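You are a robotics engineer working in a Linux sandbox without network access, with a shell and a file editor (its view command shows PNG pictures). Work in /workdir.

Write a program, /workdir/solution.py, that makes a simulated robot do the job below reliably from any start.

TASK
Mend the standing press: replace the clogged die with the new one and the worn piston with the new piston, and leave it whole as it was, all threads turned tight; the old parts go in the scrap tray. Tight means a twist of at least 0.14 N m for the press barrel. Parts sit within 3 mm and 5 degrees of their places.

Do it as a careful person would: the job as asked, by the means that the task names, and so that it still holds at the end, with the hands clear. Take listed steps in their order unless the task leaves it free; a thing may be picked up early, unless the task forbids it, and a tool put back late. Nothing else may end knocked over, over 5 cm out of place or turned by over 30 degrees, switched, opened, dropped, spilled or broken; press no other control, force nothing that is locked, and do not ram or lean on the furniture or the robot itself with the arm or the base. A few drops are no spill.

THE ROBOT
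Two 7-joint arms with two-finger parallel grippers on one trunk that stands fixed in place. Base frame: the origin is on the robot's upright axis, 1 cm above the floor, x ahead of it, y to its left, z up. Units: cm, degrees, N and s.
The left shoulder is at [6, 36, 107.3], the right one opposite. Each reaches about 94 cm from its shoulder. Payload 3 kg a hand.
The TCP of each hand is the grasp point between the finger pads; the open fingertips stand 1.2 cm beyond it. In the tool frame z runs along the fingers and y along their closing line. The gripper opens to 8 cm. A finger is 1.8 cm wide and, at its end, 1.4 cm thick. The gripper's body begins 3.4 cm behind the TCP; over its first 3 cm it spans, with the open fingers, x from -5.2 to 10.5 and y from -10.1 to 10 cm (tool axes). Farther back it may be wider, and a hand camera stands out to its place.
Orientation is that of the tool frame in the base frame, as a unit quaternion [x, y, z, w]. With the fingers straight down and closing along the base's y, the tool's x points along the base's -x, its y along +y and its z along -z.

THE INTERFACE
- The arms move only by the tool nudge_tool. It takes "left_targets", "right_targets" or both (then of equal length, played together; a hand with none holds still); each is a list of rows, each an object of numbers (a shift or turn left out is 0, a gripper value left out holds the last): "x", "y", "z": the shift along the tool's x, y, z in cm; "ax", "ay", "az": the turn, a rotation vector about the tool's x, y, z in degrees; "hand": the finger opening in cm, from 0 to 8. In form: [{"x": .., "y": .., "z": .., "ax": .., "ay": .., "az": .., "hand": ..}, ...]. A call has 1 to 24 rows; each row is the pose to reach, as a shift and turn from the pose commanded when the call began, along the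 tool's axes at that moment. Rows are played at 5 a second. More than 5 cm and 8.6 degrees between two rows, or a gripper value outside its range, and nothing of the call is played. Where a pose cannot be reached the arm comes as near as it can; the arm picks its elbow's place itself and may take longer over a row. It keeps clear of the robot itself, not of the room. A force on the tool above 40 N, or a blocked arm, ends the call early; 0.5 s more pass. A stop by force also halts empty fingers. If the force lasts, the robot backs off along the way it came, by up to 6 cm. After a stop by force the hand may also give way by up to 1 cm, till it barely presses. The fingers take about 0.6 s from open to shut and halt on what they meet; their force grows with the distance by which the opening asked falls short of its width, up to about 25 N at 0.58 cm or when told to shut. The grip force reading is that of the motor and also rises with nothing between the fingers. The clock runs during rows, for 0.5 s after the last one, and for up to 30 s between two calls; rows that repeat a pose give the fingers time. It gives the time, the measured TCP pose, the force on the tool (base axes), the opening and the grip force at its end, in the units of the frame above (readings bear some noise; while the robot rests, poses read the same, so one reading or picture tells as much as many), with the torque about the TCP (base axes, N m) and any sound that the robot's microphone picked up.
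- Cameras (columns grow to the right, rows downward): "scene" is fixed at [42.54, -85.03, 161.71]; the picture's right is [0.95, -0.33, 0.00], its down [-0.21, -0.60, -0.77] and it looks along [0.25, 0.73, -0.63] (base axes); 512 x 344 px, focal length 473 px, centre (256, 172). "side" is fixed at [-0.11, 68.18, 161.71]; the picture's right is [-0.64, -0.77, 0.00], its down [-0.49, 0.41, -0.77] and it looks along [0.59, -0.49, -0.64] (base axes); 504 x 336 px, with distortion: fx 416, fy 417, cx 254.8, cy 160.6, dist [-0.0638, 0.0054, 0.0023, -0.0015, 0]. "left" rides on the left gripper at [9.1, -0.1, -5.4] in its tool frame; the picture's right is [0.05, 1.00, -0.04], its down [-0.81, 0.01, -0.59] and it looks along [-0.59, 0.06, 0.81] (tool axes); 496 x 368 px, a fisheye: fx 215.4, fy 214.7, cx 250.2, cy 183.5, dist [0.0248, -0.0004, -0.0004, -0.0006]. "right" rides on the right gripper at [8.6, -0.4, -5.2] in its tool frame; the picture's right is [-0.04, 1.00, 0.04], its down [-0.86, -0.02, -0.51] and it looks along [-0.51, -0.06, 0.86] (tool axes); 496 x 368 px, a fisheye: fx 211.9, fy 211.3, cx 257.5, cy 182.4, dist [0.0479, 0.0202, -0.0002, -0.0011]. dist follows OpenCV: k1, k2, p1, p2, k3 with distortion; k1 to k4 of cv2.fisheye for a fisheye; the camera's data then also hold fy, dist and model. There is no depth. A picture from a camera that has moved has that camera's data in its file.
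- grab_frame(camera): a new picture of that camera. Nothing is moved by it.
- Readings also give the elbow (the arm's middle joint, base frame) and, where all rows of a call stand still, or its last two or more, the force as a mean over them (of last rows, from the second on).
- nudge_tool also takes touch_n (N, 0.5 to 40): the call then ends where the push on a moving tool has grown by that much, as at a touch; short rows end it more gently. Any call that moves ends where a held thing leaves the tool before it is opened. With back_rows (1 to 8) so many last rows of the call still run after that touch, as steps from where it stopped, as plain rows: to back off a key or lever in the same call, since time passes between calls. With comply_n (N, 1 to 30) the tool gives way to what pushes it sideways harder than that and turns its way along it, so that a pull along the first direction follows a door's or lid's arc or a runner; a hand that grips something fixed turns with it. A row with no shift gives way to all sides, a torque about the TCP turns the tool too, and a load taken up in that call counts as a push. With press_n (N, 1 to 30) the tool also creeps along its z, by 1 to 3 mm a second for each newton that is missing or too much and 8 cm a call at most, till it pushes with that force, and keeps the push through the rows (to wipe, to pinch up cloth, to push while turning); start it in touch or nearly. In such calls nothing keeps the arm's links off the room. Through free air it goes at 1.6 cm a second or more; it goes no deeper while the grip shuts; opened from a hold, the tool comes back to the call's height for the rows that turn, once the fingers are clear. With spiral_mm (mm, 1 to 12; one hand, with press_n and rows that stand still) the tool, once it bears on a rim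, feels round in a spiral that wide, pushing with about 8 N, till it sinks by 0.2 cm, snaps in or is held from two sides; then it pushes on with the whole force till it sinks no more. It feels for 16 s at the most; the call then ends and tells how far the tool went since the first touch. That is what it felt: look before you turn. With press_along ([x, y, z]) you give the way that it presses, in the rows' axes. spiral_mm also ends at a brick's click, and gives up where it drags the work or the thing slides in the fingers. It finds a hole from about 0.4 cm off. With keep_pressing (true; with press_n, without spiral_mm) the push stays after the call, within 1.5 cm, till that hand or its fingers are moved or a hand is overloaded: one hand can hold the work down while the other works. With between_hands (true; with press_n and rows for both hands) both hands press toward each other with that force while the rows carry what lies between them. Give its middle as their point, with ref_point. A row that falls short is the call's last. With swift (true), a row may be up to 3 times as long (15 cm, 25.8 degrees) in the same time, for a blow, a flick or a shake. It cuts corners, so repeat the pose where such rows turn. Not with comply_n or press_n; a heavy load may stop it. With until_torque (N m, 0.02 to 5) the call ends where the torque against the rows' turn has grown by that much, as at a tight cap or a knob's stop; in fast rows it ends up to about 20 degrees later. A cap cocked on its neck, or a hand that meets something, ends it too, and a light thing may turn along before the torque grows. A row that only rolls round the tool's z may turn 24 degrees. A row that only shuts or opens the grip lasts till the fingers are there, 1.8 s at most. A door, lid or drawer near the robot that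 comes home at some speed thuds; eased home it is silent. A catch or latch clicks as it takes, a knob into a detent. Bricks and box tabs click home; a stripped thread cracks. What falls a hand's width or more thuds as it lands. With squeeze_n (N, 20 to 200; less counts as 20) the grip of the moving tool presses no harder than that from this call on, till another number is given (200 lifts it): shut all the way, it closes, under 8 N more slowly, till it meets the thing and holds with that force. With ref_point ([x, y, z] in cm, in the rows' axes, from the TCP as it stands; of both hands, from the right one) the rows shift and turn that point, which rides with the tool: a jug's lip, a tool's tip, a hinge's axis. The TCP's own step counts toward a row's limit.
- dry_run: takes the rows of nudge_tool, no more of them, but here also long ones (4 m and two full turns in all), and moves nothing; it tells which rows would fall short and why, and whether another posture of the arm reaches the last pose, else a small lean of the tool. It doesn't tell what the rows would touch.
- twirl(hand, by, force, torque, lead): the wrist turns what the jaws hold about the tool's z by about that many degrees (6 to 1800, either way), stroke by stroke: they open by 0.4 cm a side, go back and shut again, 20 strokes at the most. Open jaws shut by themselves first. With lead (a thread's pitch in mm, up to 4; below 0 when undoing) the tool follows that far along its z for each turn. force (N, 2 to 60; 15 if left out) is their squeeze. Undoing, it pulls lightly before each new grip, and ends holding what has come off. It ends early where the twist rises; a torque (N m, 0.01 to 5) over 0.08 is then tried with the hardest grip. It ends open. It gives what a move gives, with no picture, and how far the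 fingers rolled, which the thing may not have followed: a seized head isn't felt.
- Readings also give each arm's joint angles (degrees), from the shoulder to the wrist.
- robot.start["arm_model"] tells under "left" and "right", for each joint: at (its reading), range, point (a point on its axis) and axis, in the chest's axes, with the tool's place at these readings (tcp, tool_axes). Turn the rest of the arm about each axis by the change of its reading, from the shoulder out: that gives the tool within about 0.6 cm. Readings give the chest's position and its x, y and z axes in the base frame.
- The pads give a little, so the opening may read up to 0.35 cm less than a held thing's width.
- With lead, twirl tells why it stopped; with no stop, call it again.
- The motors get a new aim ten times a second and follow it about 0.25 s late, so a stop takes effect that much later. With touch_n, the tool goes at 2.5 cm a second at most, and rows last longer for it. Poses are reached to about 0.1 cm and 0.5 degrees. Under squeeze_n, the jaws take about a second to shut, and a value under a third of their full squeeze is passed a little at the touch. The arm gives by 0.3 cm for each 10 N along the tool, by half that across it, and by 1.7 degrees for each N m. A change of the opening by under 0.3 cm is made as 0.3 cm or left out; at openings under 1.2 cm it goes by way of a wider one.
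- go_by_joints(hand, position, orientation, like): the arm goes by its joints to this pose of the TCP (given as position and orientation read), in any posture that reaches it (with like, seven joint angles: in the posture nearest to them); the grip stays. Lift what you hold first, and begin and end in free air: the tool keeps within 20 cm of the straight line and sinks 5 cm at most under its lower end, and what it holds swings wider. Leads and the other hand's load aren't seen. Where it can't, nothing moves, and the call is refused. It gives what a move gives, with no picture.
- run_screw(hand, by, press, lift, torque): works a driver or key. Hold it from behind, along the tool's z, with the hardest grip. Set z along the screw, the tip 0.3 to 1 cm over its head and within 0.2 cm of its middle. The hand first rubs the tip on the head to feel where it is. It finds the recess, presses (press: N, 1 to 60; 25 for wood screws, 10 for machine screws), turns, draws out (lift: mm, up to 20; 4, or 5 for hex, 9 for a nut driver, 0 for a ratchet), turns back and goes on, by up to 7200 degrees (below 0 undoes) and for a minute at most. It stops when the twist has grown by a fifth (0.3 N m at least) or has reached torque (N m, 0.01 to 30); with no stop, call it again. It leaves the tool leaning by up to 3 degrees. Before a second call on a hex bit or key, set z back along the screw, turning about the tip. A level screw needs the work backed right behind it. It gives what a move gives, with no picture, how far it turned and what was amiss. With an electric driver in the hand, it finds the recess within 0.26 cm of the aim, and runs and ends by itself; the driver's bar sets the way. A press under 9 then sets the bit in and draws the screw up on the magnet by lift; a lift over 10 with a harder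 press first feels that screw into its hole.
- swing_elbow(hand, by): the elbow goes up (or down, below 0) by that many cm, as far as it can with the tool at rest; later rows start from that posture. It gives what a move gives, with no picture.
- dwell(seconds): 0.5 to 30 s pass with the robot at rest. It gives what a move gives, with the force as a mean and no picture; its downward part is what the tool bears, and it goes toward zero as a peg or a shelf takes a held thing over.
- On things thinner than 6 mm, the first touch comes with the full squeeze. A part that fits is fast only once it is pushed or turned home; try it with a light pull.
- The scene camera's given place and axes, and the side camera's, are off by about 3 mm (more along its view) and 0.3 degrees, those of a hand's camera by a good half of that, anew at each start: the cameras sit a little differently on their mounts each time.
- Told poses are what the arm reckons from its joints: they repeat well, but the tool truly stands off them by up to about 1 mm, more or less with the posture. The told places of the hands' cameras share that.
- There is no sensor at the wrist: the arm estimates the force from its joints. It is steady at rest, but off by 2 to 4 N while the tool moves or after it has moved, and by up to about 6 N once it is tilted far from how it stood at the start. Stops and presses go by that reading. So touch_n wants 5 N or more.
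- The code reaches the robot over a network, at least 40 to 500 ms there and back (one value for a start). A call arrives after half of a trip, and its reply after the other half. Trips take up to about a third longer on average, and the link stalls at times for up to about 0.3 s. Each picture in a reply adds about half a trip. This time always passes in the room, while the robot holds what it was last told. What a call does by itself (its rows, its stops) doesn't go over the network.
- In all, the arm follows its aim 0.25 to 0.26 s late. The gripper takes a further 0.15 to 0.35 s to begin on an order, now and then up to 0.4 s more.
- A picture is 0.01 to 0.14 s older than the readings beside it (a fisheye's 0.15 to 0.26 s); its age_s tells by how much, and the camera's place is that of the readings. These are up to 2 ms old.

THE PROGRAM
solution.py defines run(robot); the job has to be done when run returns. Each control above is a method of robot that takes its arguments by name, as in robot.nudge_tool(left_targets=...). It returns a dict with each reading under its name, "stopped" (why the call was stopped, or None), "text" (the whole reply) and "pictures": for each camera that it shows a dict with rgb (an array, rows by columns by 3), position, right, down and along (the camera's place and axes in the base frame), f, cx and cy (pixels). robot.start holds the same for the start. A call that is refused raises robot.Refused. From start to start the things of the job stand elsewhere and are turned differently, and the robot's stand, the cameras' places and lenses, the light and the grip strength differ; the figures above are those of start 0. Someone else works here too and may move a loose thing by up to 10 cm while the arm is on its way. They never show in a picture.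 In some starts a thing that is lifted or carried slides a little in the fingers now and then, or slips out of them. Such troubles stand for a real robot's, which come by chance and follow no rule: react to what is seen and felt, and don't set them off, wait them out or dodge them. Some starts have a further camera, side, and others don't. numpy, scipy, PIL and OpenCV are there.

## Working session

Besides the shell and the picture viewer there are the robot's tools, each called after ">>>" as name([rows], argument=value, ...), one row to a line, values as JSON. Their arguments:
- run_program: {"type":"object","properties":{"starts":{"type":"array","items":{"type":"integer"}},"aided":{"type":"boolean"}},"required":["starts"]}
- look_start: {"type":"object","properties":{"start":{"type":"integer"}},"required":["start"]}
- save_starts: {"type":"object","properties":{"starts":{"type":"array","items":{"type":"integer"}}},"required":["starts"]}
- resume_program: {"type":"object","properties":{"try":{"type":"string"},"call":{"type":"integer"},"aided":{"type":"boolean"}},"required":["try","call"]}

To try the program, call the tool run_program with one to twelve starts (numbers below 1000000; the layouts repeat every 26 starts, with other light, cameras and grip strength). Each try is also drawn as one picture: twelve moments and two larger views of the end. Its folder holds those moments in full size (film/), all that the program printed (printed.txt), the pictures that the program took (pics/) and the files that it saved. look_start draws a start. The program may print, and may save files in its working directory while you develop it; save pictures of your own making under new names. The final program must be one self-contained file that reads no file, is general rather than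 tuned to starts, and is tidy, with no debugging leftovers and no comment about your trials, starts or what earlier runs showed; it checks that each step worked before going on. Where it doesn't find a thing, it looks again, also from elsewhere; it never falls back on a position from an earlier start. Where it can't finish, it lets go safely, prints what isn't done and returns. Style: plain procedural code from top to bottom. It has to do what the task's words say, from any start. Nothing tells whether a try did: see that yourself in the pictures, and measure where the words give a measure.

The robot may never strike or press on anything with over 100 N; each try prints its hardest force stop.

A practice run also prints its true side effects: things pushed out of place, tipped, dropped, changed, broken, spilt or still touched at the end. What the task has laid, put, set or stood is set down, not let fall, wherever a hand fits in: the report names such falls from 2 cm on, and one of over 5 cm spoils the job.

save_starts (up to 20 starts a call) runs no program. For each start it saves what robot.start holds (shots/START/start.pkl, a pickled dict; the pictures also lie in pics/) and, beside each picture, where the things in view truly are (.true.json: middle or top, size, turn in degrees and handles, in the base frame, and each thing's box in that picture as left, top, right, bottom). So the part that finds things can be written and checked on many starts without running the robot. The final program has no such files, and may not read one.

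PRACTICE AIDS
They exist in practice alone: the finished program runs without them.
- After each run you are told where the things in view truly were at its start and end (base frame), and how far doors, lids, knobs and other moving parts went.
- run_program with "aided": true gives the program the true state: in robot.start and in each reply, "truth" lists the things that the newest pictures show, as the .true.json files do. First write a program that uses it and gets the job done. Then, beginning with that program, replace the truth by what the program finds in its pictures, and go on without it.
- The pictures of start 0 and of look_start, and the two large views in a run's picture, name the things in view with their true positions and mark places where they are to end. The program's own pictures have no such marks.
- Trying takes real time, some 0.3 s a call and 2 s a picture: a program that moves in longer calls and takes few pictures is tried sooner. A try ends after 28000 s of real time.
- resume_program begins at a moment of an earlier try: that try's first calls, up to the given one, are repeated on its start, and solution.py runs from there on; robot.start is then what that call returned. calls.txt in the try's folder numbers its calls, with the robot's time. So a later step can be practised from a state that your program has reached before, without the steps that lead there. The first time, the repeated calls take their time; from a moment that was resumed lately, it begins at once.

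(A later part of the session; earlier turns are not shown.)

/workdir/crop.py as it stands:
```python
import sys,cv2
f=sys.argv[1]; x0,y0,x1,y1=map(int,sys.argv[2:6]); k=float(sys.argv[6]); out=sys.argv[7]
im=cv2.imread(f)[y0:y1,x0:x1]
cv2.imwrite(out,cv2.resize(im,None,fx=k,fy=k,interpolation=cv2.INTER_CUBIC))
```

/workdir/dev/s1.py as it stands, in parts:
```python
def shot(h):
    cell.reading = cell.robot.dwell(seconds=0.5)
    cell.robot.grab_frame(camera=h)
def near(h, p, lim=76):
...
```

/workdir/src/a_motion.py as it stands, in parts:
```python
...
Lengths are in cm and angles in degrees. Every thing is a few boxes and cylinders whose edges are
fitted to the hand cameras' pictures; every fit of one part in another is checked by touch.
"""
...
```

>>> run_program(starts=[38,39,41,42,43,44,45,46,47,48,49,51], aided=true)

```text
start 38: the program ran to its end; ended at 61 s after 44 calls; force stops 0; side effects: none; picture: runs/013_start38/film.png
truly, at the start (base frame, cm): press stand middle [63.5, 0.9, 81.2], turned -90.0 degrees; new die middle [66.1, 18.5, 73.9], turned 27.0 degrees; new piston middle [74.9, 29.2, 78.1], turned -160.0 degrees; press bar middle [63.5, 0.9, 87.9], turned -90.0 degrees; press barrel middle [63.5, 0.9, 81.5], turned -90.0 degrees; worn piston middle [63.5, 0.9, 83.5], turned -90.0 degrees; scrap tray top [73.1, -23.0, 73.5], turned -93.0 degrees; scrap tray middle [73.1, -23.0, 74.6], turned -93.0 degrees; spares block middle [72.2, 26.7, 74.6], turned -78.0 degrees; folded red t-shirt middle [66.7, 46.6, 76.2], turned -85.0 degrees; metal ring mould middle [74.9, -1.3, 74.1], turned -95.0 degrees
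truly, at the end (base frame, cm): press stand middle [61.8, 1.6, 81.2], turned -82.0 degrees; new die middle [66.1, 18.5, 73.9], turned 27.0 degrees; new piston middle [74.9, 29.2, 78.1], turned -160.0 degrees; press bar middle [61.8, 1.7, 87.9], turned -82.0 degrees; press barrel middle [61.8, 1.6, 81.5], turned -82.0 degrees; worn piston middle [61.8, 1.6, 83.5], turned -82.0 degrees; scrap tray top [73.1, -23.0, 73.5], turned -93.0 degrees; spares block middle [72.2, 26.7, 74.6], turned -78.0 degrees; folded red t-shirt middle [66.7, 46.6, 76.2], turned -85.0 degrees; folded white t-shirt middle [66.4, 47.0, 74.2], turned -87.0 degrees; green washing tub middle [93.1, 52.6, 76.9], turned -86.0 degrees; orange t-shirt middle [93.8, 53.5, 77.0], its own corners (two of the hem, then the upper outer ends) [[85.7, 53.6, 73.7], [93.3, 55.7, 73.7], [96.2, 44.1, 73.6], [87.3, 60.6, 73.8]], the middle of its top edge [102.2, 48.7, 73.7], 17% lying open; metal ring mould middle [74.9, -1.3, 74.1], turned -95.0 degrees; square tray middle [70.4, -45.8, 74.5], turned -83.0 degrees; scrap tray middle [73.1, -23.0, 74.6], turned -93.0 degrees; leaflet middle [108.5, -0.4, 87.3], turned -83.0 degrees
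left [74.9 29.2 89.1] 45 None [-0.02 -0.03 -0.01] | calls 45 real 43 cpu 0 clock 60.6

start 39: the program ran to its end; ended at 66 s after 44 calls; force stops 0; side effects: none; picture: runs/013_start39/film.png
truly, at the start (base frame, cm): press stand middle [63.7, 13.2, 81.9], turned -83.0 degrees; new die middle [81.6, 19.7, 74.6], turned 10.0 degrees; new piston middle [77.3, 24.1, 78.7], turned -74.0 degrees; press bar middle [63.7, 13.2, 88.6], turned -83.0 degrees; press barrel middle [63.7, 13.2, 82.2], turned -83.0 degrees; worn piston middle [63.7, 13.2, 84.2], turned -83.0 degrees; scrap tray top [74.9, -21.0, 74.2], turned -88.0 degrees; scrap tray middle [74.9, -21.0, 75.1], turned -88.0 degrees; spares block middle [75.7, 24.8, 75.3], turned -109.0 degrees; folded red t-shirt middle [71.9, 48.1, 76.9], turned -86.0 degrees; metal ring mould middle [78.7, -0.1, 74.8], turned -97.0 degrees; folded white t-shirt middle [71.6, 48.4, 74.8], turned -89.0 degrees; metal ring mould middle [90.1, -33.1, 74.8], turned -171.0 degrees; square tray middle [72.9, -44.9, 75.2], turned -82.0 degrees; leaflet middle [102.2, -2.8, 87.4], turned -92.0 degrees
truly, at the end (base frame, cm): press stand middle [63.7, 13.2, 81.9], turned -83.0 degrees; new die middle [81.6, 19.7, 74.6], turned 10.0 degrees; new piston middle [77.3, 24.1, 78.7], turned -74.0 degrees; press bar middle [63.7, 13.2, 88.6], turned -83.0 degrees; press barrel middle [63.7, 13.2, 82.2], turned -83.0 degrees; worn piston middle [63.7, 13.2, 84.2], turned -83.0 degrees; scrap tray top [74.9, -21.0, 74.2], turned -88.0 degrees; spares block middle [75.7, 24.8, 75.3], turned -109.0 degrees; folded red t-shirt middle [71.9, 48.1, 76.9], turned -86.0 degrees; metal ring mould middle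 [78.7, -0.1, 74.8], turned -97.0 degrees; folded white t-shirt middle [71.6, 48.4, 74.8], turned -89.0 degrees; leaflet middle [102.2, -2.8, 87.4], turned -92.0 degrees; green washing tub middle [98.4, 53.3, 77.5], turned -88.0 degrees; orange t-shirt middle [99.2, 54.2, 77.7], its own corners (two of the hem, then the upper outer ends) [[91.1, 54.5, 74.3], [98.8, 56.3, 74.4], [101.3, 44.7, 74.3], [92.9, 61.4, 74.5]], the middle of its top edge [107.4, 49.1, 74.3], 17% lying open; square tray middle [72.9, -44.9, 75.2], turned -82.0 degrees
left [77.3 24.1 89.8] 45 None [ 0.06 -0.02 -0.03] | calls 45 real 48 cpu 0 clock 65.3

start 41: the program ran to its end; ended at 74 s after 44 calls; force stops 0; side effects: none; picture: runs/013_start41/film.png
truly, at the start (base frame, cm): press stand middle [64.6, 6.2, 81.3], turned -83.0 degrees; new die middle [77.2, 28.4, 75.9], turned -10.0 degrees; new piston middle [78.2, 18.3, 77.4], turned -157.0 degrees; press bar middle [64.6, 6.2, 87.3], turned -83.0 degrees; press barrel middle [64.6, 6.2, 81.6], turned -83.0 degrees; worn piston middle [64.6, 6.2, 83.4], turned -83.0 degrees; scrap tray top [72.7, -19.8, 74.6], turned -90.0 degrees; scrap tray middle [72.7, -19.8, 75.6], turned -90.0 degrees; square tray middle [66.2, -42.9, 75.6], turned -92.0 degrees; metal ring mould middle [84.9, -33.0, 75.1], turned -174.0 degrees; metal ring mould middle [75.4, -0.7, 75.1], turned -102.0 degrees
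truly, at the end (base frame, cm): press stand middle [64.6, 6.2, 81.3], turned -83.0 degrees; new die middle [77.2, 28.4, 75.9], turned -10.0 degrees; new piston middle [78.2, 18.3, 77.4], turned -157.0 degrees; press bar middle [64.6, 6.2, 87.3], turned -83.0 degrees; press barrel middle [64.6, 6.2, 81.6], turned -83.0 degrees; worn piston middle [64.6, 6.2, 83.4], turned -83.0 degrees; scrap tray top [72.7, -19.8, 74.6], turned -90.0 degrees; spares block middle [74.0, 28.2, 75.5], turned -89.0 degrees; metal ring mould middle [75.4, -0.7, 75.1], turned -102.0 degrees; folded red t-shirt middle [72.6, 47.8, 77.3], turned -91.0 degrees; folded white t-shirt middle [72.3, 48.2, 75.2], turned -94.0 degrees; leaflet middle [110.4, 3.2, 87.2], turned -93.0 degrees; square tray middle [66.2, -42.9, 75.6], turned -92.0 degrees; green washing tub middle [99.5, 50.8, 78.3], turned -92.0 degrees; scrap tray middle [72.7, -19.8, 75.6], turned -90.0 degrees; orange t-shirt middle [100.3, 51.6, 78.1], its own corners (two of the hem, then the upper outer ends) [[92.3, 52.6, 74.7], [100.0, 53.8, 74.8], [101.6, 41.9, 74.7], [94.6, 59.3, 74.9]], the middle of its top edge [108.1, 45.9, 74.7], 17% lying open
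left [78.2 18.3 90.2] 45 None [-0.04 -0.03  0.  ] | calls 45 real 48 cpu 0 clock 73.8

start 42: the program ran to its end; ended at 61 s after 44 calls; force stops 0; side effects: none; picture: runs/013_start42/film.png
truly, at the start (base frame, cm): press stand middle [63.6, 5.3, 81.0], turned -85.0 degrees; new die middle [70.6, 19.9, 75.3], turned -163.0 degrees; new piston middle [73.5, 29.6, 78.1], turned 119.0 degrees; press bar middle [63.6, 5.3, 87.2], turned -85.0 degrees; press barrel middle [63.6, 5.3, 81.3], turned -85.0 degrees; worn piston middle [63.6, 5.3, 83.1], turned -85.0 degrees; scrap tray top [77.5, -19.6, 73.9], turned -109.0 degrees; scrap tray middle [77.5, -19.6, 74.8], turned -109.0 degrees; square tray middle [72.8, -41.9, 74.8], turned -87.0 degrees; spares block middle [73.3, 26.2, 74.8], turned -93.0 degrees
truly, at the end (base frame, cm): press stand middle [63.6, 5.3, 81.0], turned -85.0 degrees; new die middle [70.6, 19.9, 75.3], turned -163.0 degrees; new piston middle [73.5, 29.6, 78.1], turned 119.0 degrees; press bar middle [63.6, 5.3, 87.2], turned -85.0 degrees; press barrel middle [63.6, 5.3, 81.3], turned -85.0 degrees; worn piston middle [63.6, 5.3, 83.1], turned -85.0 degrees; scrap tray top [77.5, -19.6, 73.9], turned -109.0 degrees; spares block middle [73.3, 26.2, 74.8], turned -93.0 degrees; folded red t-shirt middle [70.8, 49.0, 76.6], turned -86.0 degrees; folded white t-shirt middle [70.5, 49.4, 74.5], turned -88.0 degrees; metal ring mould middle [78.1, 0.9, 74.6], turned -96.0 degrees; leaflet middle [102.7, 9.2, 86.2], turned -78.0 degrees; green washing tub middle [97.3, 54.5, 77.7], turned -87.0 degrees; orange t-shirt middle [98.1, 55.4, 77.4], its own corners (two of the hem, then the upper outer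 ends) [[90.0, 55.6, 74.1], [97.6, 57.5, 74.1], [100.2, 45.9, 74.0], [91.7, 62.5, 74.2]], the middle of its top edge [106.3, 50.4, 74.0], 17% lying open; square tray middle [72.8, -41.9, 74.8], turned -87.0 degrees
left [73.5 29.6 89.5] 45 None [-0.03 -0.07  0.09] | calls 45 real 43 cpu 1 clock 60.7

start 43: the program ran to its end; ended at 70 s after 44 calls; force stops 0; side effects: none; picture: runs/013_start43/film.png
truly, at the start (base frame, cm): press stand middle [71.1, 15.9, 82.0], turned -74.0 degrees; new die middle [73.0, 40.2, 75.9], turned -33.0 degrees; new piston middle [81.9, 30.1, 75.3], turned -163.0 degrees; press bar middle [71.1, 15.9, 88.7], turned -74.0 degrees; press barrel middle [71.1, 15.9, 82.3], turned -74.0 degrees; worn piston middle [71.1, 15.9, 84.3], turned -74.0 degrees; scrap tray top [82.3, -5.4, 74.2], turned -72.0 degrees; folded red t-shirt middle [67.2, 59.8, 77.0], turned -76.0 degrees; folded white t-shirt middle [66.8, 60.1, 74.9], turned -79.0 degrees; spares block middle [74.8, 40.9, 75.3], turned -71.0 degrees
truly, at the end (base frame, cm): press stand middle [71.1, 15.9, 82.0], turned -74.0 degrees; new die middle [73.0, 40.2, 75.9], turned -33.0 degrees; new piston middle [81.9, 30.1, 75.3], turned -163.0 degrees; press bar middle [71.1, 15.9, 88.7], turned -74.0 degrees; press barrel middle [71.1, 15.9, 82.3], turned -74.0 degrees; worn piston middle [71.1, 15.9, 84.3], turned -74.0 degrees; scrap tray top [82.3, -5.4, 74.2], turned -72.0 degrees; spares block middle [74.8, 40.9, 75.3], turned -71.0 degrees; metal ring mould middle [82.3, 13.6, 74.9], turned -87.0 degrees; leaflet middle [110.5, 16.4, 87.2], turned -62.0 degrees; folded red t-shirt middle [67.2, 59.8, 77.0], turned -76.0 degrees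; folded white t-shirt middle [66.8, 60.1, 74.9], turned -79.0 degrees; scrap tray middle [82.3, -5.4, 75.2], turned -72.0 degrees; green washing tub middle [92.4, 69.6, 78.1], turned -77.0 degrees; orange t-shirt middle [93.0, 70.6, 77.8], its own corners (two of the hem, then the upper outer ends) [[84.9, 69.5, 74.4], [92.1, 72.6, 74.5], [96.7, 61.6, 74.4], [85.5, 76.6, 74.6]], the middle of its top edge [101.9, 67.0, 74.4], 17% lying open
left [81.8 30.1 89.9] 45 None [0.05 0.02 0.06] | calls 45 real 46 cpu 1 clock 69.8

start 44: the program ran to its end; ended at 79 s after 44 calls; force stops 0; side effects: none; picture: runs/013_start44/film.png
truly, at the start (base frame, cm): press stand middle [65.4, 9.3, 81.6], turned -76.0 degrees; new die middle [66.6, 28.3, 75.0], turned -172.0 degrees; new piston middle [77.4, 35.7, 78.7], turned -73.0 degrees; press bar middle [65.4, 9.3, 87.5], turned -76.0 degrees; press barrel middle [65.4, 9.3, 81.8], turned -76.0 degrees; worn piston middle [65.4, 9.3, 83.6], turned -76.0 degrees; scrap tray top [80.8, -10.3, 74.7], turned -88.0 degrees; scrap tray middle [80.8, -10.3, 75.7], turned -88.0 degrees; square tray middle [73.1, -38.1, 75.7], turned -89.0 degrees
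truly, at the end (base frame, cm): press stand middle [65.4, 9.3, 81.6], turned -76.0 degrees; new die middle [66.6, 28.3, 75.0], turned -172.0 degrees; new piston middle [77.4, 35.7, 78.7], turned -73.0 degrees; press bar middle [65.4, 9.3, 87.5], turned -76.0 degrees; press barrel middle [65.4, 9.3, 81.8], turned -76.0 degrees; worn piston middle [65.4, 9.3, 83.6], turned -76.0 degrees; scrap tray top [80.8, -10.3, 74.7], turned -88.0 degrees; spares block middle [74.5, 35.9, 75.7], turned -83.0 degrees; folded red t-shirt middle [67.3, 54.9, 77.5], turned -83.0 degrees; folded white t-shirt middle [66.9, 55.2, 75.4], turned -86.0 degrees; metal ring mould middle [76.7, 7.2, 75.4], turned -94.0 degrees; green washing tub middle [93.5, 61.6, 78.1], turned -84.0 degrees; orange t-shirt middle [94.2, 62.5, 78.3], its own corners (two of the hem, then the upper outer ends) [[86.1, 62.3, 74.9], [93.6, 64.6, 74.9], [96.8, 53.1, 74.8], [87.5, 69.3, 75.0]], the middle of its top edge [102.7, 57.8, 74.9], 17% lying open; leaflet middle [104.9, 15.2, 88.1], turned -74.0 degrees; square tray middle [73.1, -38.1, 75.7], turned -89.0 degrees
left [77.4 35.7 90.3] 45 None [ 0.    0.04 -0.01] | calls 45 real 53 cpu 0 clock 78.4

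start 45: the program ran to its end; ended at 59 s after 44 calls; force stops 0; side effects: none; picture: runs/013_start45/film.png
truly, at the start (base frame, cm): press stand middle [68.0, 7.1, 82.9], turned -116.0 degrees; new die middle [78.1, 22.9, 76.7], turned 176.0 degrees; new piston middle [84.4, 23.5, 79.7], turned 94.0 degrees; press bar middle [68.0, 7.1, 89.6], turned -116.0 degrees; press barrel middle [68.0, 7.1, 83.2], turned -116.0 degrees; worn piston middle [68.0, 7.1, 85.2], turned -116.0 degrees; scrap tray top [72.0, -19.6, 75.1], turned -95.0 degrees; scrap tray middle [72.0, -19.6, 76.0], turned -95.0 degrees; spares block middle [83.1, 27.0, 76.2], turned -103.0 degrees; square tray middle [61.7, -40.4, 76.0], turned -103.0 degrees; folded red t-shirt middle [85.0, 47.5, 77.8], turned -102.0 degrees; folded white t-shirt middle [84.8, 47.9, 75.7], turned -105.0 degrees
truly, at the end (base frame, cm): press stand middle [67.0, 8.1, 82.9], turned -110.0 degrees; new die middle [78.1, 22.9, 76.7], turned 176.0 degrees; new piston middle [84.4, 23.5, 79.7], turned 94.0 degrees; press bar middle [67.1, 8.2, 89.6], turned -109.0 degrees; press barrel middle [67.0, 8.1, 83.2], turned -110.0 degrees; worn piston middle [67.0, 8.1, 85.2], turned -110.0 degrees; scrap tray top [72.0, -19.6, 75.1], turned -95.0 degrees; spares block middle [83.1, 27.0, 76.2], turned -103.0 degrees; folded red t-shirt middle [85.0, 47.5, 77.8], turned -102.0 degrees; folded white t-shirt middle [84.8, 47.9, 75.7], turned -105.0 degrees; metal ring mould middle [78.6, -0.7, 75.8], turned -112.0 degrees; square tray middle [61.7, -40.4, 76.0], turned -103.0 degrees; leaflet middle [104.2, -7.3, 88.1], turned -120.0 degrees; green washing tub middle [112.0, 45.4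, 78.5], turned -103.0 degrees; orange t-shirt middle [113.0, 46.1, 78.6], its own corners (two of the hem, then the upper outer ends) [[105.3, 48.6, 75.2], [113.1, 48.2, 75.3], [112.4, 36.3, 75.2], [108.9, 54.7, 75.4]], the middle of its top edge [119.5, 39.0, 75.2], 17% lying open; scrap tray middle [72.0, -19.6, 76.0], turned -95.0 degrees
left [81.1 24.  90.7] 45 None [0.01 0.05 0.  ] | calls 45 real 44 cpu 0 clock 59.4

start 46: the program ran to its end; ended at 78 s after 44 calls; force stops 0; side effects: none; picture: runs/013_start46/film.png
truly, at the start (base frame, cm): press stand middle [73.1, 12.0, 81.2], turned -73.0 degrees; new die middle [72.0, 39.6, 74.5], turned -131.0 degrees; new piston middle [77.9, 33.9, 74.5], turned 87.0 degrees; press bar middle [73.1, 12.0, 87.9], turned -73.0 degrees; press barrel middle [73.1, 12.0, 81.5], turned -73.0 degrees; worn piston middle [73.1, 12.0, 83.5], turned -73.0 degrees; scrap tray top [74.6, -12.2, 73.5], turned -90.0 degrees; scrap tray middle [74.6, -12.2, 74.4], turned -90.0 degrees; spares block middle [67.6, 35.4, 74.6], turned -74.0 degrees; folded red t-shirt middle [61.0, 56.1, 76.2], turned -78.0 degrees; folded white t-shirt middle [60.6, 56.4, 74.2], turned -80.0 degrees; square tray middle [75.5, -33.6, 74.5], turned -79.0 degrees; metal ring mould middle [90.9, -21.3, 74.2], turned 159.0 degrees; metal ring mould middle [74.8, 9.5, 74.2], turned -88.0 degrees
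truly, at the end (base frame, cm): press stand middle [73.1, 12.0, 81.2], turned -73.0 degrees; new die middle [72.0, 39.6, 74.5], turned -131.0 degrees; new piston middle [77.9, 33.9, 74.5], turned 87.0 degrees; press bar middle [73.1, 12.0, 87.9], turned -73.0 degrees; press barrel middle [73.1, 12.0, 81.5], turned -73.0 degrees; worn piston middle [73.1, 12.0, 83.5], turned -73.0 degrees; scrap tray top [74.6, -12.2, 73.5], turned -90.0 degrees; spares block middle [67.6, 35.4, 74.6], turned -74.0 degrees; metal ring mould middle [74.8, 9.5, 74.2], turned -88.0 degrees; leaflet middle [100.0, 16.2, 86.7], turned -78.0 degrees; folded red t-shirt middle [61.0, 56.1, 76.2], turned -78.0 degrees; folded white t-shirt middle [60.6, 56.4, 74.2], turned -80.0 degrees; green washing tub middle [86.5, 65.2, 76.9], turned -79.0 degrees; orange t-shirt middle [87.1, 66.2, 77.0], its own corners (two of the hem, then the upper outer ends) [[79.0, 65.3, 73.7], [86.3, 68.2, 73.7], [90.6, 57.1, 73.6], [79.8, 72.4, 73.8]], the middle of its top edge [96.0, 62.4, 73.7], 17% lying open; square tray middle [75.5, -33.6, 74.5], turned -79.0 degrees
left [77.9 33.9 89.1] 45 None [-0.01  0.01 -0.02] | calls 45 real 49 cpu 1 clock 76.9

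start 47: the program ran to its end; ended at 66 s after 44 calls; force stops 0; side effects: none; picture: runs/013_start47/film.png
truly, at the start (base frame, cm): press stand middle [77.2, 15.3, 80.8], turned -73.0 degrees; new die middle [67.7, 35.7, 75.1], turned -139.0 degrees; new piston middle [76.1, 38.6, 76.7], turned -45.0 degrees; press bar middle [77.2, 15.3, 87.1], turned -73.0 degrees; press barrel middle [77.2, 15.3, 81.1], turned -73.0 degrees; worn piston middle [77.2, 15.3, 83.0], turned -73.0 degrees; scrap tray top [74.2, -10.1, 73.6], turned -74.0 degrees; spares block middle [69.7, 37.6, 74.6], turned -73.0 degrees
truly, at the end (base frame, cm): press stand middle [77.2, 15.3, 80.8], turned -73.0 degrees; new die middle [67.7, 35.7, 75.1], turned -139.0 degrees; new piston middle [76.1, 38.6, 76.7], turned -45.0 degrees; press bar middle [77.2, 15.3, 87.1], turned -73.0 degrees; press barrel middle [77.2, 15.3, 81.1], turned -73.0 degrees; worn piston middle [77.2, 15.3, 83.0], turned -73.0 degrees; scrap tray top [74.2, -10.1, 73.6], turned -74.0 degrees; spares block middle [69.7, 37.6, 74.6], turned -73.0 degrees; folded red t-shirt middle [66.3, 57.3, 76.3], turned -83.0 degrees; folded white t-shirt middle [65.9, 57.6, 74.2], turned -85.0 degrees; leaflet middle [101.2, 20.2, 85.6], turned -94.0 degrees; metal ring mould middle [76.1, 9.7, 74.3], turned -93.0 degrees; green washing tub middle [92.4, 64.2, 77.5], turned -84.0 degrees; orange t-shirt middle [93.2, 65.1, 77.2], its own corners (two of the hem, then the upper outer ends) [[85.0, 64.9, 73.8], [92.5, 67.2, 73.8], [95.8, 55.7, 73.8], [86.4, 71.9, 73.9]], the middle of its top edge [101.6, 60.6, 73.8], 17% lying open; square tray middle [73.1, -33.4, 74.7], turned -84.0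 degrees
left [76.1 38.6 89.2] 45 None [ 0.03  0.08 -0.06] | calls 45 real 45 cpu 0 clock 66.1

start 48: the program ran to its end; ended at 61 s after 44 calls; force stops 0; side effects: none; picture: runs/013_start48/film.png
truly, at the start (base frame, cm): press stand middle [68.5, -7.4, 81.1], turned -91.0 degrees; new die middle [83.9, 20.8, 75.2], turned 136.0 degrees; new piston middle [72.7, 14.2, 74.6], turned 119.0 degrees; press bar middle [68.5, -7.4, 87.5], turned -91.0 degrees; press barrel middle [68.5, -7.4, 81.4], turned -91.0 degrees; worn piston middle [68.5, -7.4, 83.3], turned -91.0 degrees; scrap tray top [82.4, -26.6, 73.7], turned -97.0 degrees; scrap tray middle [82.4, -26.6, 74.7], turned -97.0 degrees; square tray middle [71.9, -53.4, 74.7], turned -95.0 degrees; metal ring mould middle [81.6, -10.0, 74.3], turned -102.0 degrees
truly, at the end (base frame, cm): press stand middle [68.5, -7.4, 81.1], turned -91.0 degrees; new die middle [83.9, 20.8, 75.2], turned 136.0 degrees; new piston middle [72.7, 14.2, 74.6], turned 119.0 degrees; press bar middle [68.5, -7.4, 87.5], turned -91.0 degrees; press barrel middle [68.5, -7.4, 81.4], turned -91.0 degrees; worn piston middle [68.5, -7.4, 83.3], turned -91.0 degrees; scrap tray top [82.4, -26.6, 73.7], turned -97.0 degrees; spares block middle [81.5, 16.7, 74.7], turned -73.0 degrees; folded red t-shirt middle [78.9, 38.6, 76.4], turned -91.0 degrees; folded white t-shirt middle [78.6, 39.0, 74.3], turned -94.0 degrees; metal ring mould middle [81.6, -10.0, 74.3], turned -102.0 degrees; leaflet middle [104.3, -10.3, 85.5], turned -93.0 degrees; square tray middle [71.9, -53.4, 74.7], turned -95.0 degrees; scrap tray middle [82.4, -26.6, 74.7], turned -97.0 degrees
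left [72.7 14.2 89.3] 45 None [ 0.03  0.05 -0.05] | calls 45 real 44 cpu 0 clock 61.2

start 49: the program ran to its end; ended at 64 s after 44 calls; force stops 0; side effects: none; picture: runs/013_start49/film.png
truly, at the start (base frame, cm): press stand middle [59.8, 14.9, 82.1], turned -79.0 degrees; new die middle [72.2, 30.8, 75.8], turned 178.0 degrees; new piston middle [68.4, 27.4, 78.9], turned 122.0 degrees; press bar middle [59.8, 14.9, 89.1], turned -79.0 degrees; press barrel middle [59.8, 14.9, 82.5], turned -79.0 degrees; worn piston middle [59.8, 14.9, 84.5], turned -79.0 degrees; scrap tray top [71.7, -8.1, 74.2], turned -97.0 degrees; folded red t-shirt middle [61.6, 54.7, 76.9], turned -79.0 degrees; folded white t-shirt middle [61.3, 55.1, 74.8], turned -81.0 degrees; scrap tray middle [71.7, -8.1, 75.2], turned -97.0 degrees; spares block middle [69.5, 34.1, 75.3], turned -91.0 degrees; metal ring mould middle [74.7, 7.9, 74.8], turned -89.0 degrees; metal ring mould middle [87.2, -15.8, 74.8], turned -155.0 degrees
truly, at the end (base frame, cm): press stand middle [59.8, 14.9, 82.1], turned -79.0 degrees; new die middle [72.2, 30.8, 75.8], turned 178.0 degrees; new piston middle [68.4, 27.4, 78.9], turned 122.0 degrees; press bar middle [59.8, 14.9, 89.1], turned -79.0 degrees; press barrel middle [59.8, 14.9, 82.5], turned -79.0 degrees; worn piston middle [59.8, 14.9, 84.5], turned -79.0 degrees; scrap tray top [71.7, -8.1, 74.2], turned -97.0 degrees; spares block middle [69.5, 34.1, 75.3], turned -91.0 degrees; metal ring mould middle [74.7, 7.9, 74.8], turned -89.0 degrees; folded red t-shirt middle [61.6, 54.7, 76.9], turned -79.0 degrees; folded white t-shirt middle [61.3, 55.1, 74.8], turned -81.0 degrees; scrap tray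 middle [71.7, -8.1, 75.2], turned -97.0 degrees; leaflet middle [101.3, 6.0, 86.3], turned -75.0 degrees; square tray middle [74.7, -35.2, 75.2], turned -80.0 degrees; green washing tub middle [87.2, 63.4, 77.6], turned -80.0 degrees; orange t-shirt middle [87.9, 64.4, 77.7], its own corners (two of the hem, then the upper outer ends) [[79.8, 63.7, 74.3], [87.2, 66.5, 74.4], [91.2, 55.2, 74.3], [80.7, 70.7, 74.5]], the middle of its top edge [96.7, 60.4, 74.3], 17% lying open
left [68.4 27.4 89.8] 45 None [ 0.02 -0.01 -0.07] | calls 45 real 45 cpu 0 clock 64.1

start 51: the program ran to its end; ended at 63 s after 44 calls; force stops 0; side effects: none; picture: runs/013_start51/film.png
truly, at the start (base frame, cm): press stand middle [67.7, 24.7, 82.3], turned -77.0 degrees; new die middle [72.0, 43.1, 76.4], turned 89.0 degrees; new piston middle [65.5, 49.7, 78.0], turned 126.0 degrees; press bar middle [67.7, 24.7, 88.8], turned -77.0 degrees; press barrel middle [67.7, 24.7, 82.7], turned -149.0 degrees; worn piston middle [67.7, 24.7, 84.5], turned -77.0 degrees; scrap tray top [75.2, 1.5, 74.9], turned -91.0 degrees
truly, at the end (base frame, cm): press stand middle [67.7, 24.7, 82.3], turned -77.0 degrees; new die middle [72.0, 43.1, 76.4], turned 89.0 degrees; new piston middle [65.5, 49.7, 78.0], turned 126.0 degrees; press bar middle [67.7, 24.7, 88.8], turned -77.0 degrees; press barrel middle [67.7, 24.7, 82.7], turned -149.0 degrees; worn piston middle [67.7, 24.7, 84.5], turned -77.0 degrees; scrap tray top [75.2, 1.5, 74.9], turned -91.0 degrees; spares block middle [72.7, 50.3, 75.9], turned -118.0 degrees; folded red t-shirt middle [62.0, 69.2, 77.5], turned -75.0 degrees; folded white t-shirt middle [61.7, 69.5, 75.5], turned -78.0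 degrees; metal ring mould middle [78.0, 23.3, 75.4], turned -86.0 degrees; green washing tub middle [87.1, 79.5, 78.5], turned -76.0 degrees; orange t-shirt middle [87.7, 80.5, 78.4], its own corners (two of the hem, then the upper outer ends) [[79.6, 79.2, 75.0], [86.8, 82.5, 75.0], [91.5, 71.5, 75.0], [80.1, 86.4, 75.1]], the middle of its top edge [96.7, 77.1, 75.0], 17% lying open; leaflet middle [104.8, 34.6, 86.9], turned -97.0 degrees
left [65.5 49.7 90.4] 45 None [0.02 0.04 0.  ] | calls 45 real 44 cpu 0 clock 63.0
```

```bash
cd /workdir && cat > dev/logs.py <<'E'
import pickle, glob, numpy as np, re
def load(d):
    out=[]
    with open(d+'/log.pkl','rb') as f:
        while True:
            try: out.append(pickle.load(f))
            except Exception: break
    return out
def surveys(): return sorted(glob.glob('/workdir/runs/01[23]_start*'),key=lambda d:int(d.split('start')[1]))
def truth(e): 
    T={}
    for t in e['reply'].get('truth') or []:
        T[t['name']+('' if 'centre' in t else ' top')]=t
    return T
E
python - <<'E'
import sys; sys.path.insert(0,'dev')
from logs import *
for d in ('runs/013_start38','runs/013_start45'):
    L=load(d); last=None
    for e in L:
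        r=e['reply']
        if 'clock' in r: st=r
        t=truth(e).get('press stand')
        if t and t['centre']!=last: print(e['n'],e['kw'],st['clock'],st['left_position'],st['right_position'],t['centre'],t['yaw']); last=t['centre']
E
python crop.py runs/013_start38/film.png 0 0 2000 800 0.7 v/a.png
```

```text
0 {} 0.0 [59.09, 27.51, 114.37] [59.19, -18.12, 111.61] [63.5, 0.9, 81.2] -90.0
36 {'left_targets': [{'x': 0.002, 'y': -0.0029, 'z': -0.0004, 'ax': -0.0017, 'ay': 0.0087, 'az': 6.921}, {'x': 0.004, 'y': -0.0057, 'z': -0.0008, 'ax': -0.0023, 'ay': 0.0175, 'az': 13.842}, {'x': 0.006, 'y': -0.0086, 'z': -0.0012, 'ax': -0.0018, 'ay': 0.0265, 'az': 20.763}, {'x': 0.008, 'y': -0.0114, 'z': -0.0015, 'ax': -0.0003, 'ay': 0.0356, 'az': 27.684}, {'x': 0.01, 'y': -0.0143, 'z': -0.0019, 'ax': 0.0023, 'ay': 0.0447, 'az': 34.605}, {'x': 0.012, 'y': -0.0171, 'z': -0.0023, 'ax': 0.006, 'ay': 0.0537, 'az': 41.526}, {'x': 0.014, 'y': -0.02, 'z': -0.0027, 'ax': 0.0109, 'ay': 0.0626, 'az': 48.447}, {'x': 0.016, 'y': -0.0228, 'z': -0.0031, 'ax': 0.0169, 'ay': 0.0714, 'az': 55.368}, {'x': 0.018, 'y': -0.0257, 'z': -0.0035, 'ax': 0.0241, 'ay': 0.0798, 'az': 62.289}, {'x': 0.02, 'y': -0.0285, 'z': -0.0039, 'ax': 0.0324, 'ay': 0.0879, 'az': 69.21}, {'x': 0.022, 'y': -0.0314, 'z': -0.0043, 'ax': 0.042, 'ay': 0.0956, 'az': 76.131}, {'x': 0.024, 'y': -0.0342, 'z': -0.0046, 'ax': 0.0528, 'ay': 0.1029, 'az': 83.052}, {'x': 0.026, 'y': -0.0371, 'z': -0.005, 'ax': 0.0648, 'ay': 0.1095, 'az': 89.973}]} 52.8 [66.11, 18.52, 89.11] [48.0, -40.04, 105.93] [61.8, 1.6, 81.2] -82.0
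0 {} 0.0 [59.55, 32.77, 108.21] [52.08, -21.29, 110.3] [68.0, 7.1, 82.9] -116.0
36 {'left_targets': [{'x': 0.001, 'y': 0.0012, 'z': 0.0027, 'ax': 0.0043, 'ay': 0.0011, 'az': 6.9173}, {'x': 0.0021, 'y': 0.0024, 'z': 0.0054, 'ax': 0.0087, 'ay': 0.0016, 'az': 13.8345}, {'x': 0.0031, 'y': 0.0036, 'z': 0.0081, 'ax': 0.0132, 'ay': 0.0016, 'az': 20.7518}, {'x': 0.0042, 'y': 0.0048, 'z': 0.0108, 'ax': 0.0178, 'ay': 0.0011, 'az': 27.669}, {'x': 0.0052, 'y': 0.0059, 'z': 0.0135, 'ax': 0.0224, 'ay': 0.0, 'az': 34.5863}, {'x': 0.0063, 'y': 0.0071, 'z': 0.0162, 'ax': 0.027, 'ay': -0.0016, 'az': 41.5035}, {'x': 0.0073, 'y': 0.0083, 'z': 0.0189, 'ax': 0.0316, 'ay': -0.0038, 'az': 48.4208}, {'x': 0.0084, 'y': 0.0095, 'z': 0.0215, 'ax': 0.0361, 'ay': -0.0066, 'az': 55.3381}, {'x': 0.0094, 'y': 0.0107, 'z': 0.0242, 'ax': 0.0405, 'ay': -0.01, 'az': 62.2553}, {'x': 0.0105, 'y': 0.0119, 'z': 0.0269, 'ax': 0.0447, 'ay': -0.0139, 'az': 69.1726}, {'x': 0.0115, 'y': 0.0131, 'z': 0.0296, 'ax': 0.0488, 'ay': -0.0185, 'az': 76.0898}, {'x': 0.0126, 'y': 0.0143, 'z': 0.0323, 'ax': 0.0527, 'ay': -0.0237, 'az': 83.0071}, {'x': 0.0136, 'y': 0.0154, 'z': 0.035, 'ax': 0.0564, 'ay': -0.0295, 'az': 89.9243}]} 52.1 [78.09, 22.89, 90.75] [48.01, -40.04, 106.09] [67.0, 8.1, 82.9] -110.0
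```

View /workdir/v/a.png

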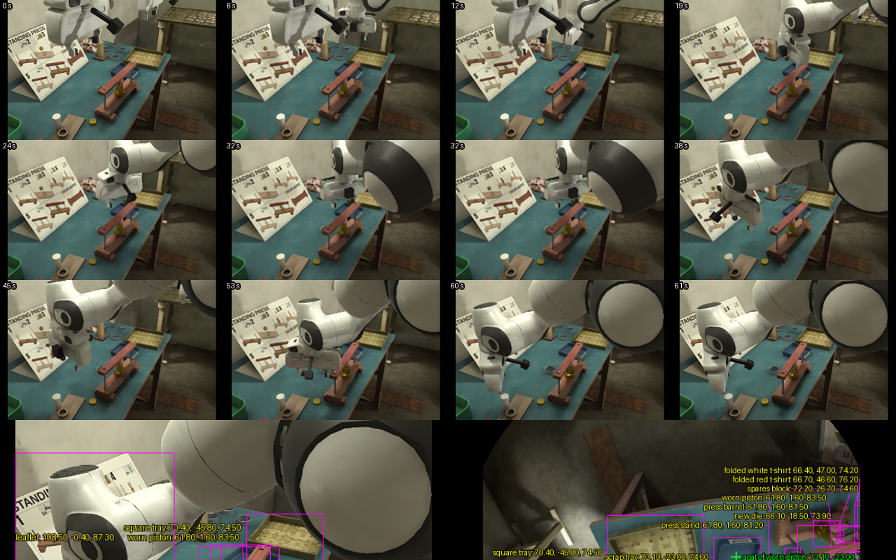

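```bash
cd /workdir && python - <<'E'
import sys; sys.path.insert(0,'dev')
from logs import *
import cv2
A=[];B=[]
for d in surveys():
    L=load(d); P=[e for e in L if e['name']=='grab_frame']
    im=P[8]['reply']['pictures']['left']['rgb'][20:250,110:390,::-1].copy(); cv2.putText(im,d[-2:],(2,14),0,.5,(0,255,255),1); A.append(im)
    im=cv2.resize(P[0]['reply']['pictures']['right']['rgb'][:,30:466,::-1],(280,236),interpolation=cv2.INTER_AREA); cv2.putText(im,d[-2:],(2,14),0,.5,(0,255,255),1); B.append(im)
cv2.imwrite('v/a.png',np.vstack([np.hstack(A[i:i+6]) for i in range(0,24,6)]))
cv2.imwrite('v/b.png',np.vstack([np.hstack(B[i:i+6]) for i in range(0,24,6)]))
E
```

```text
(no output)
```

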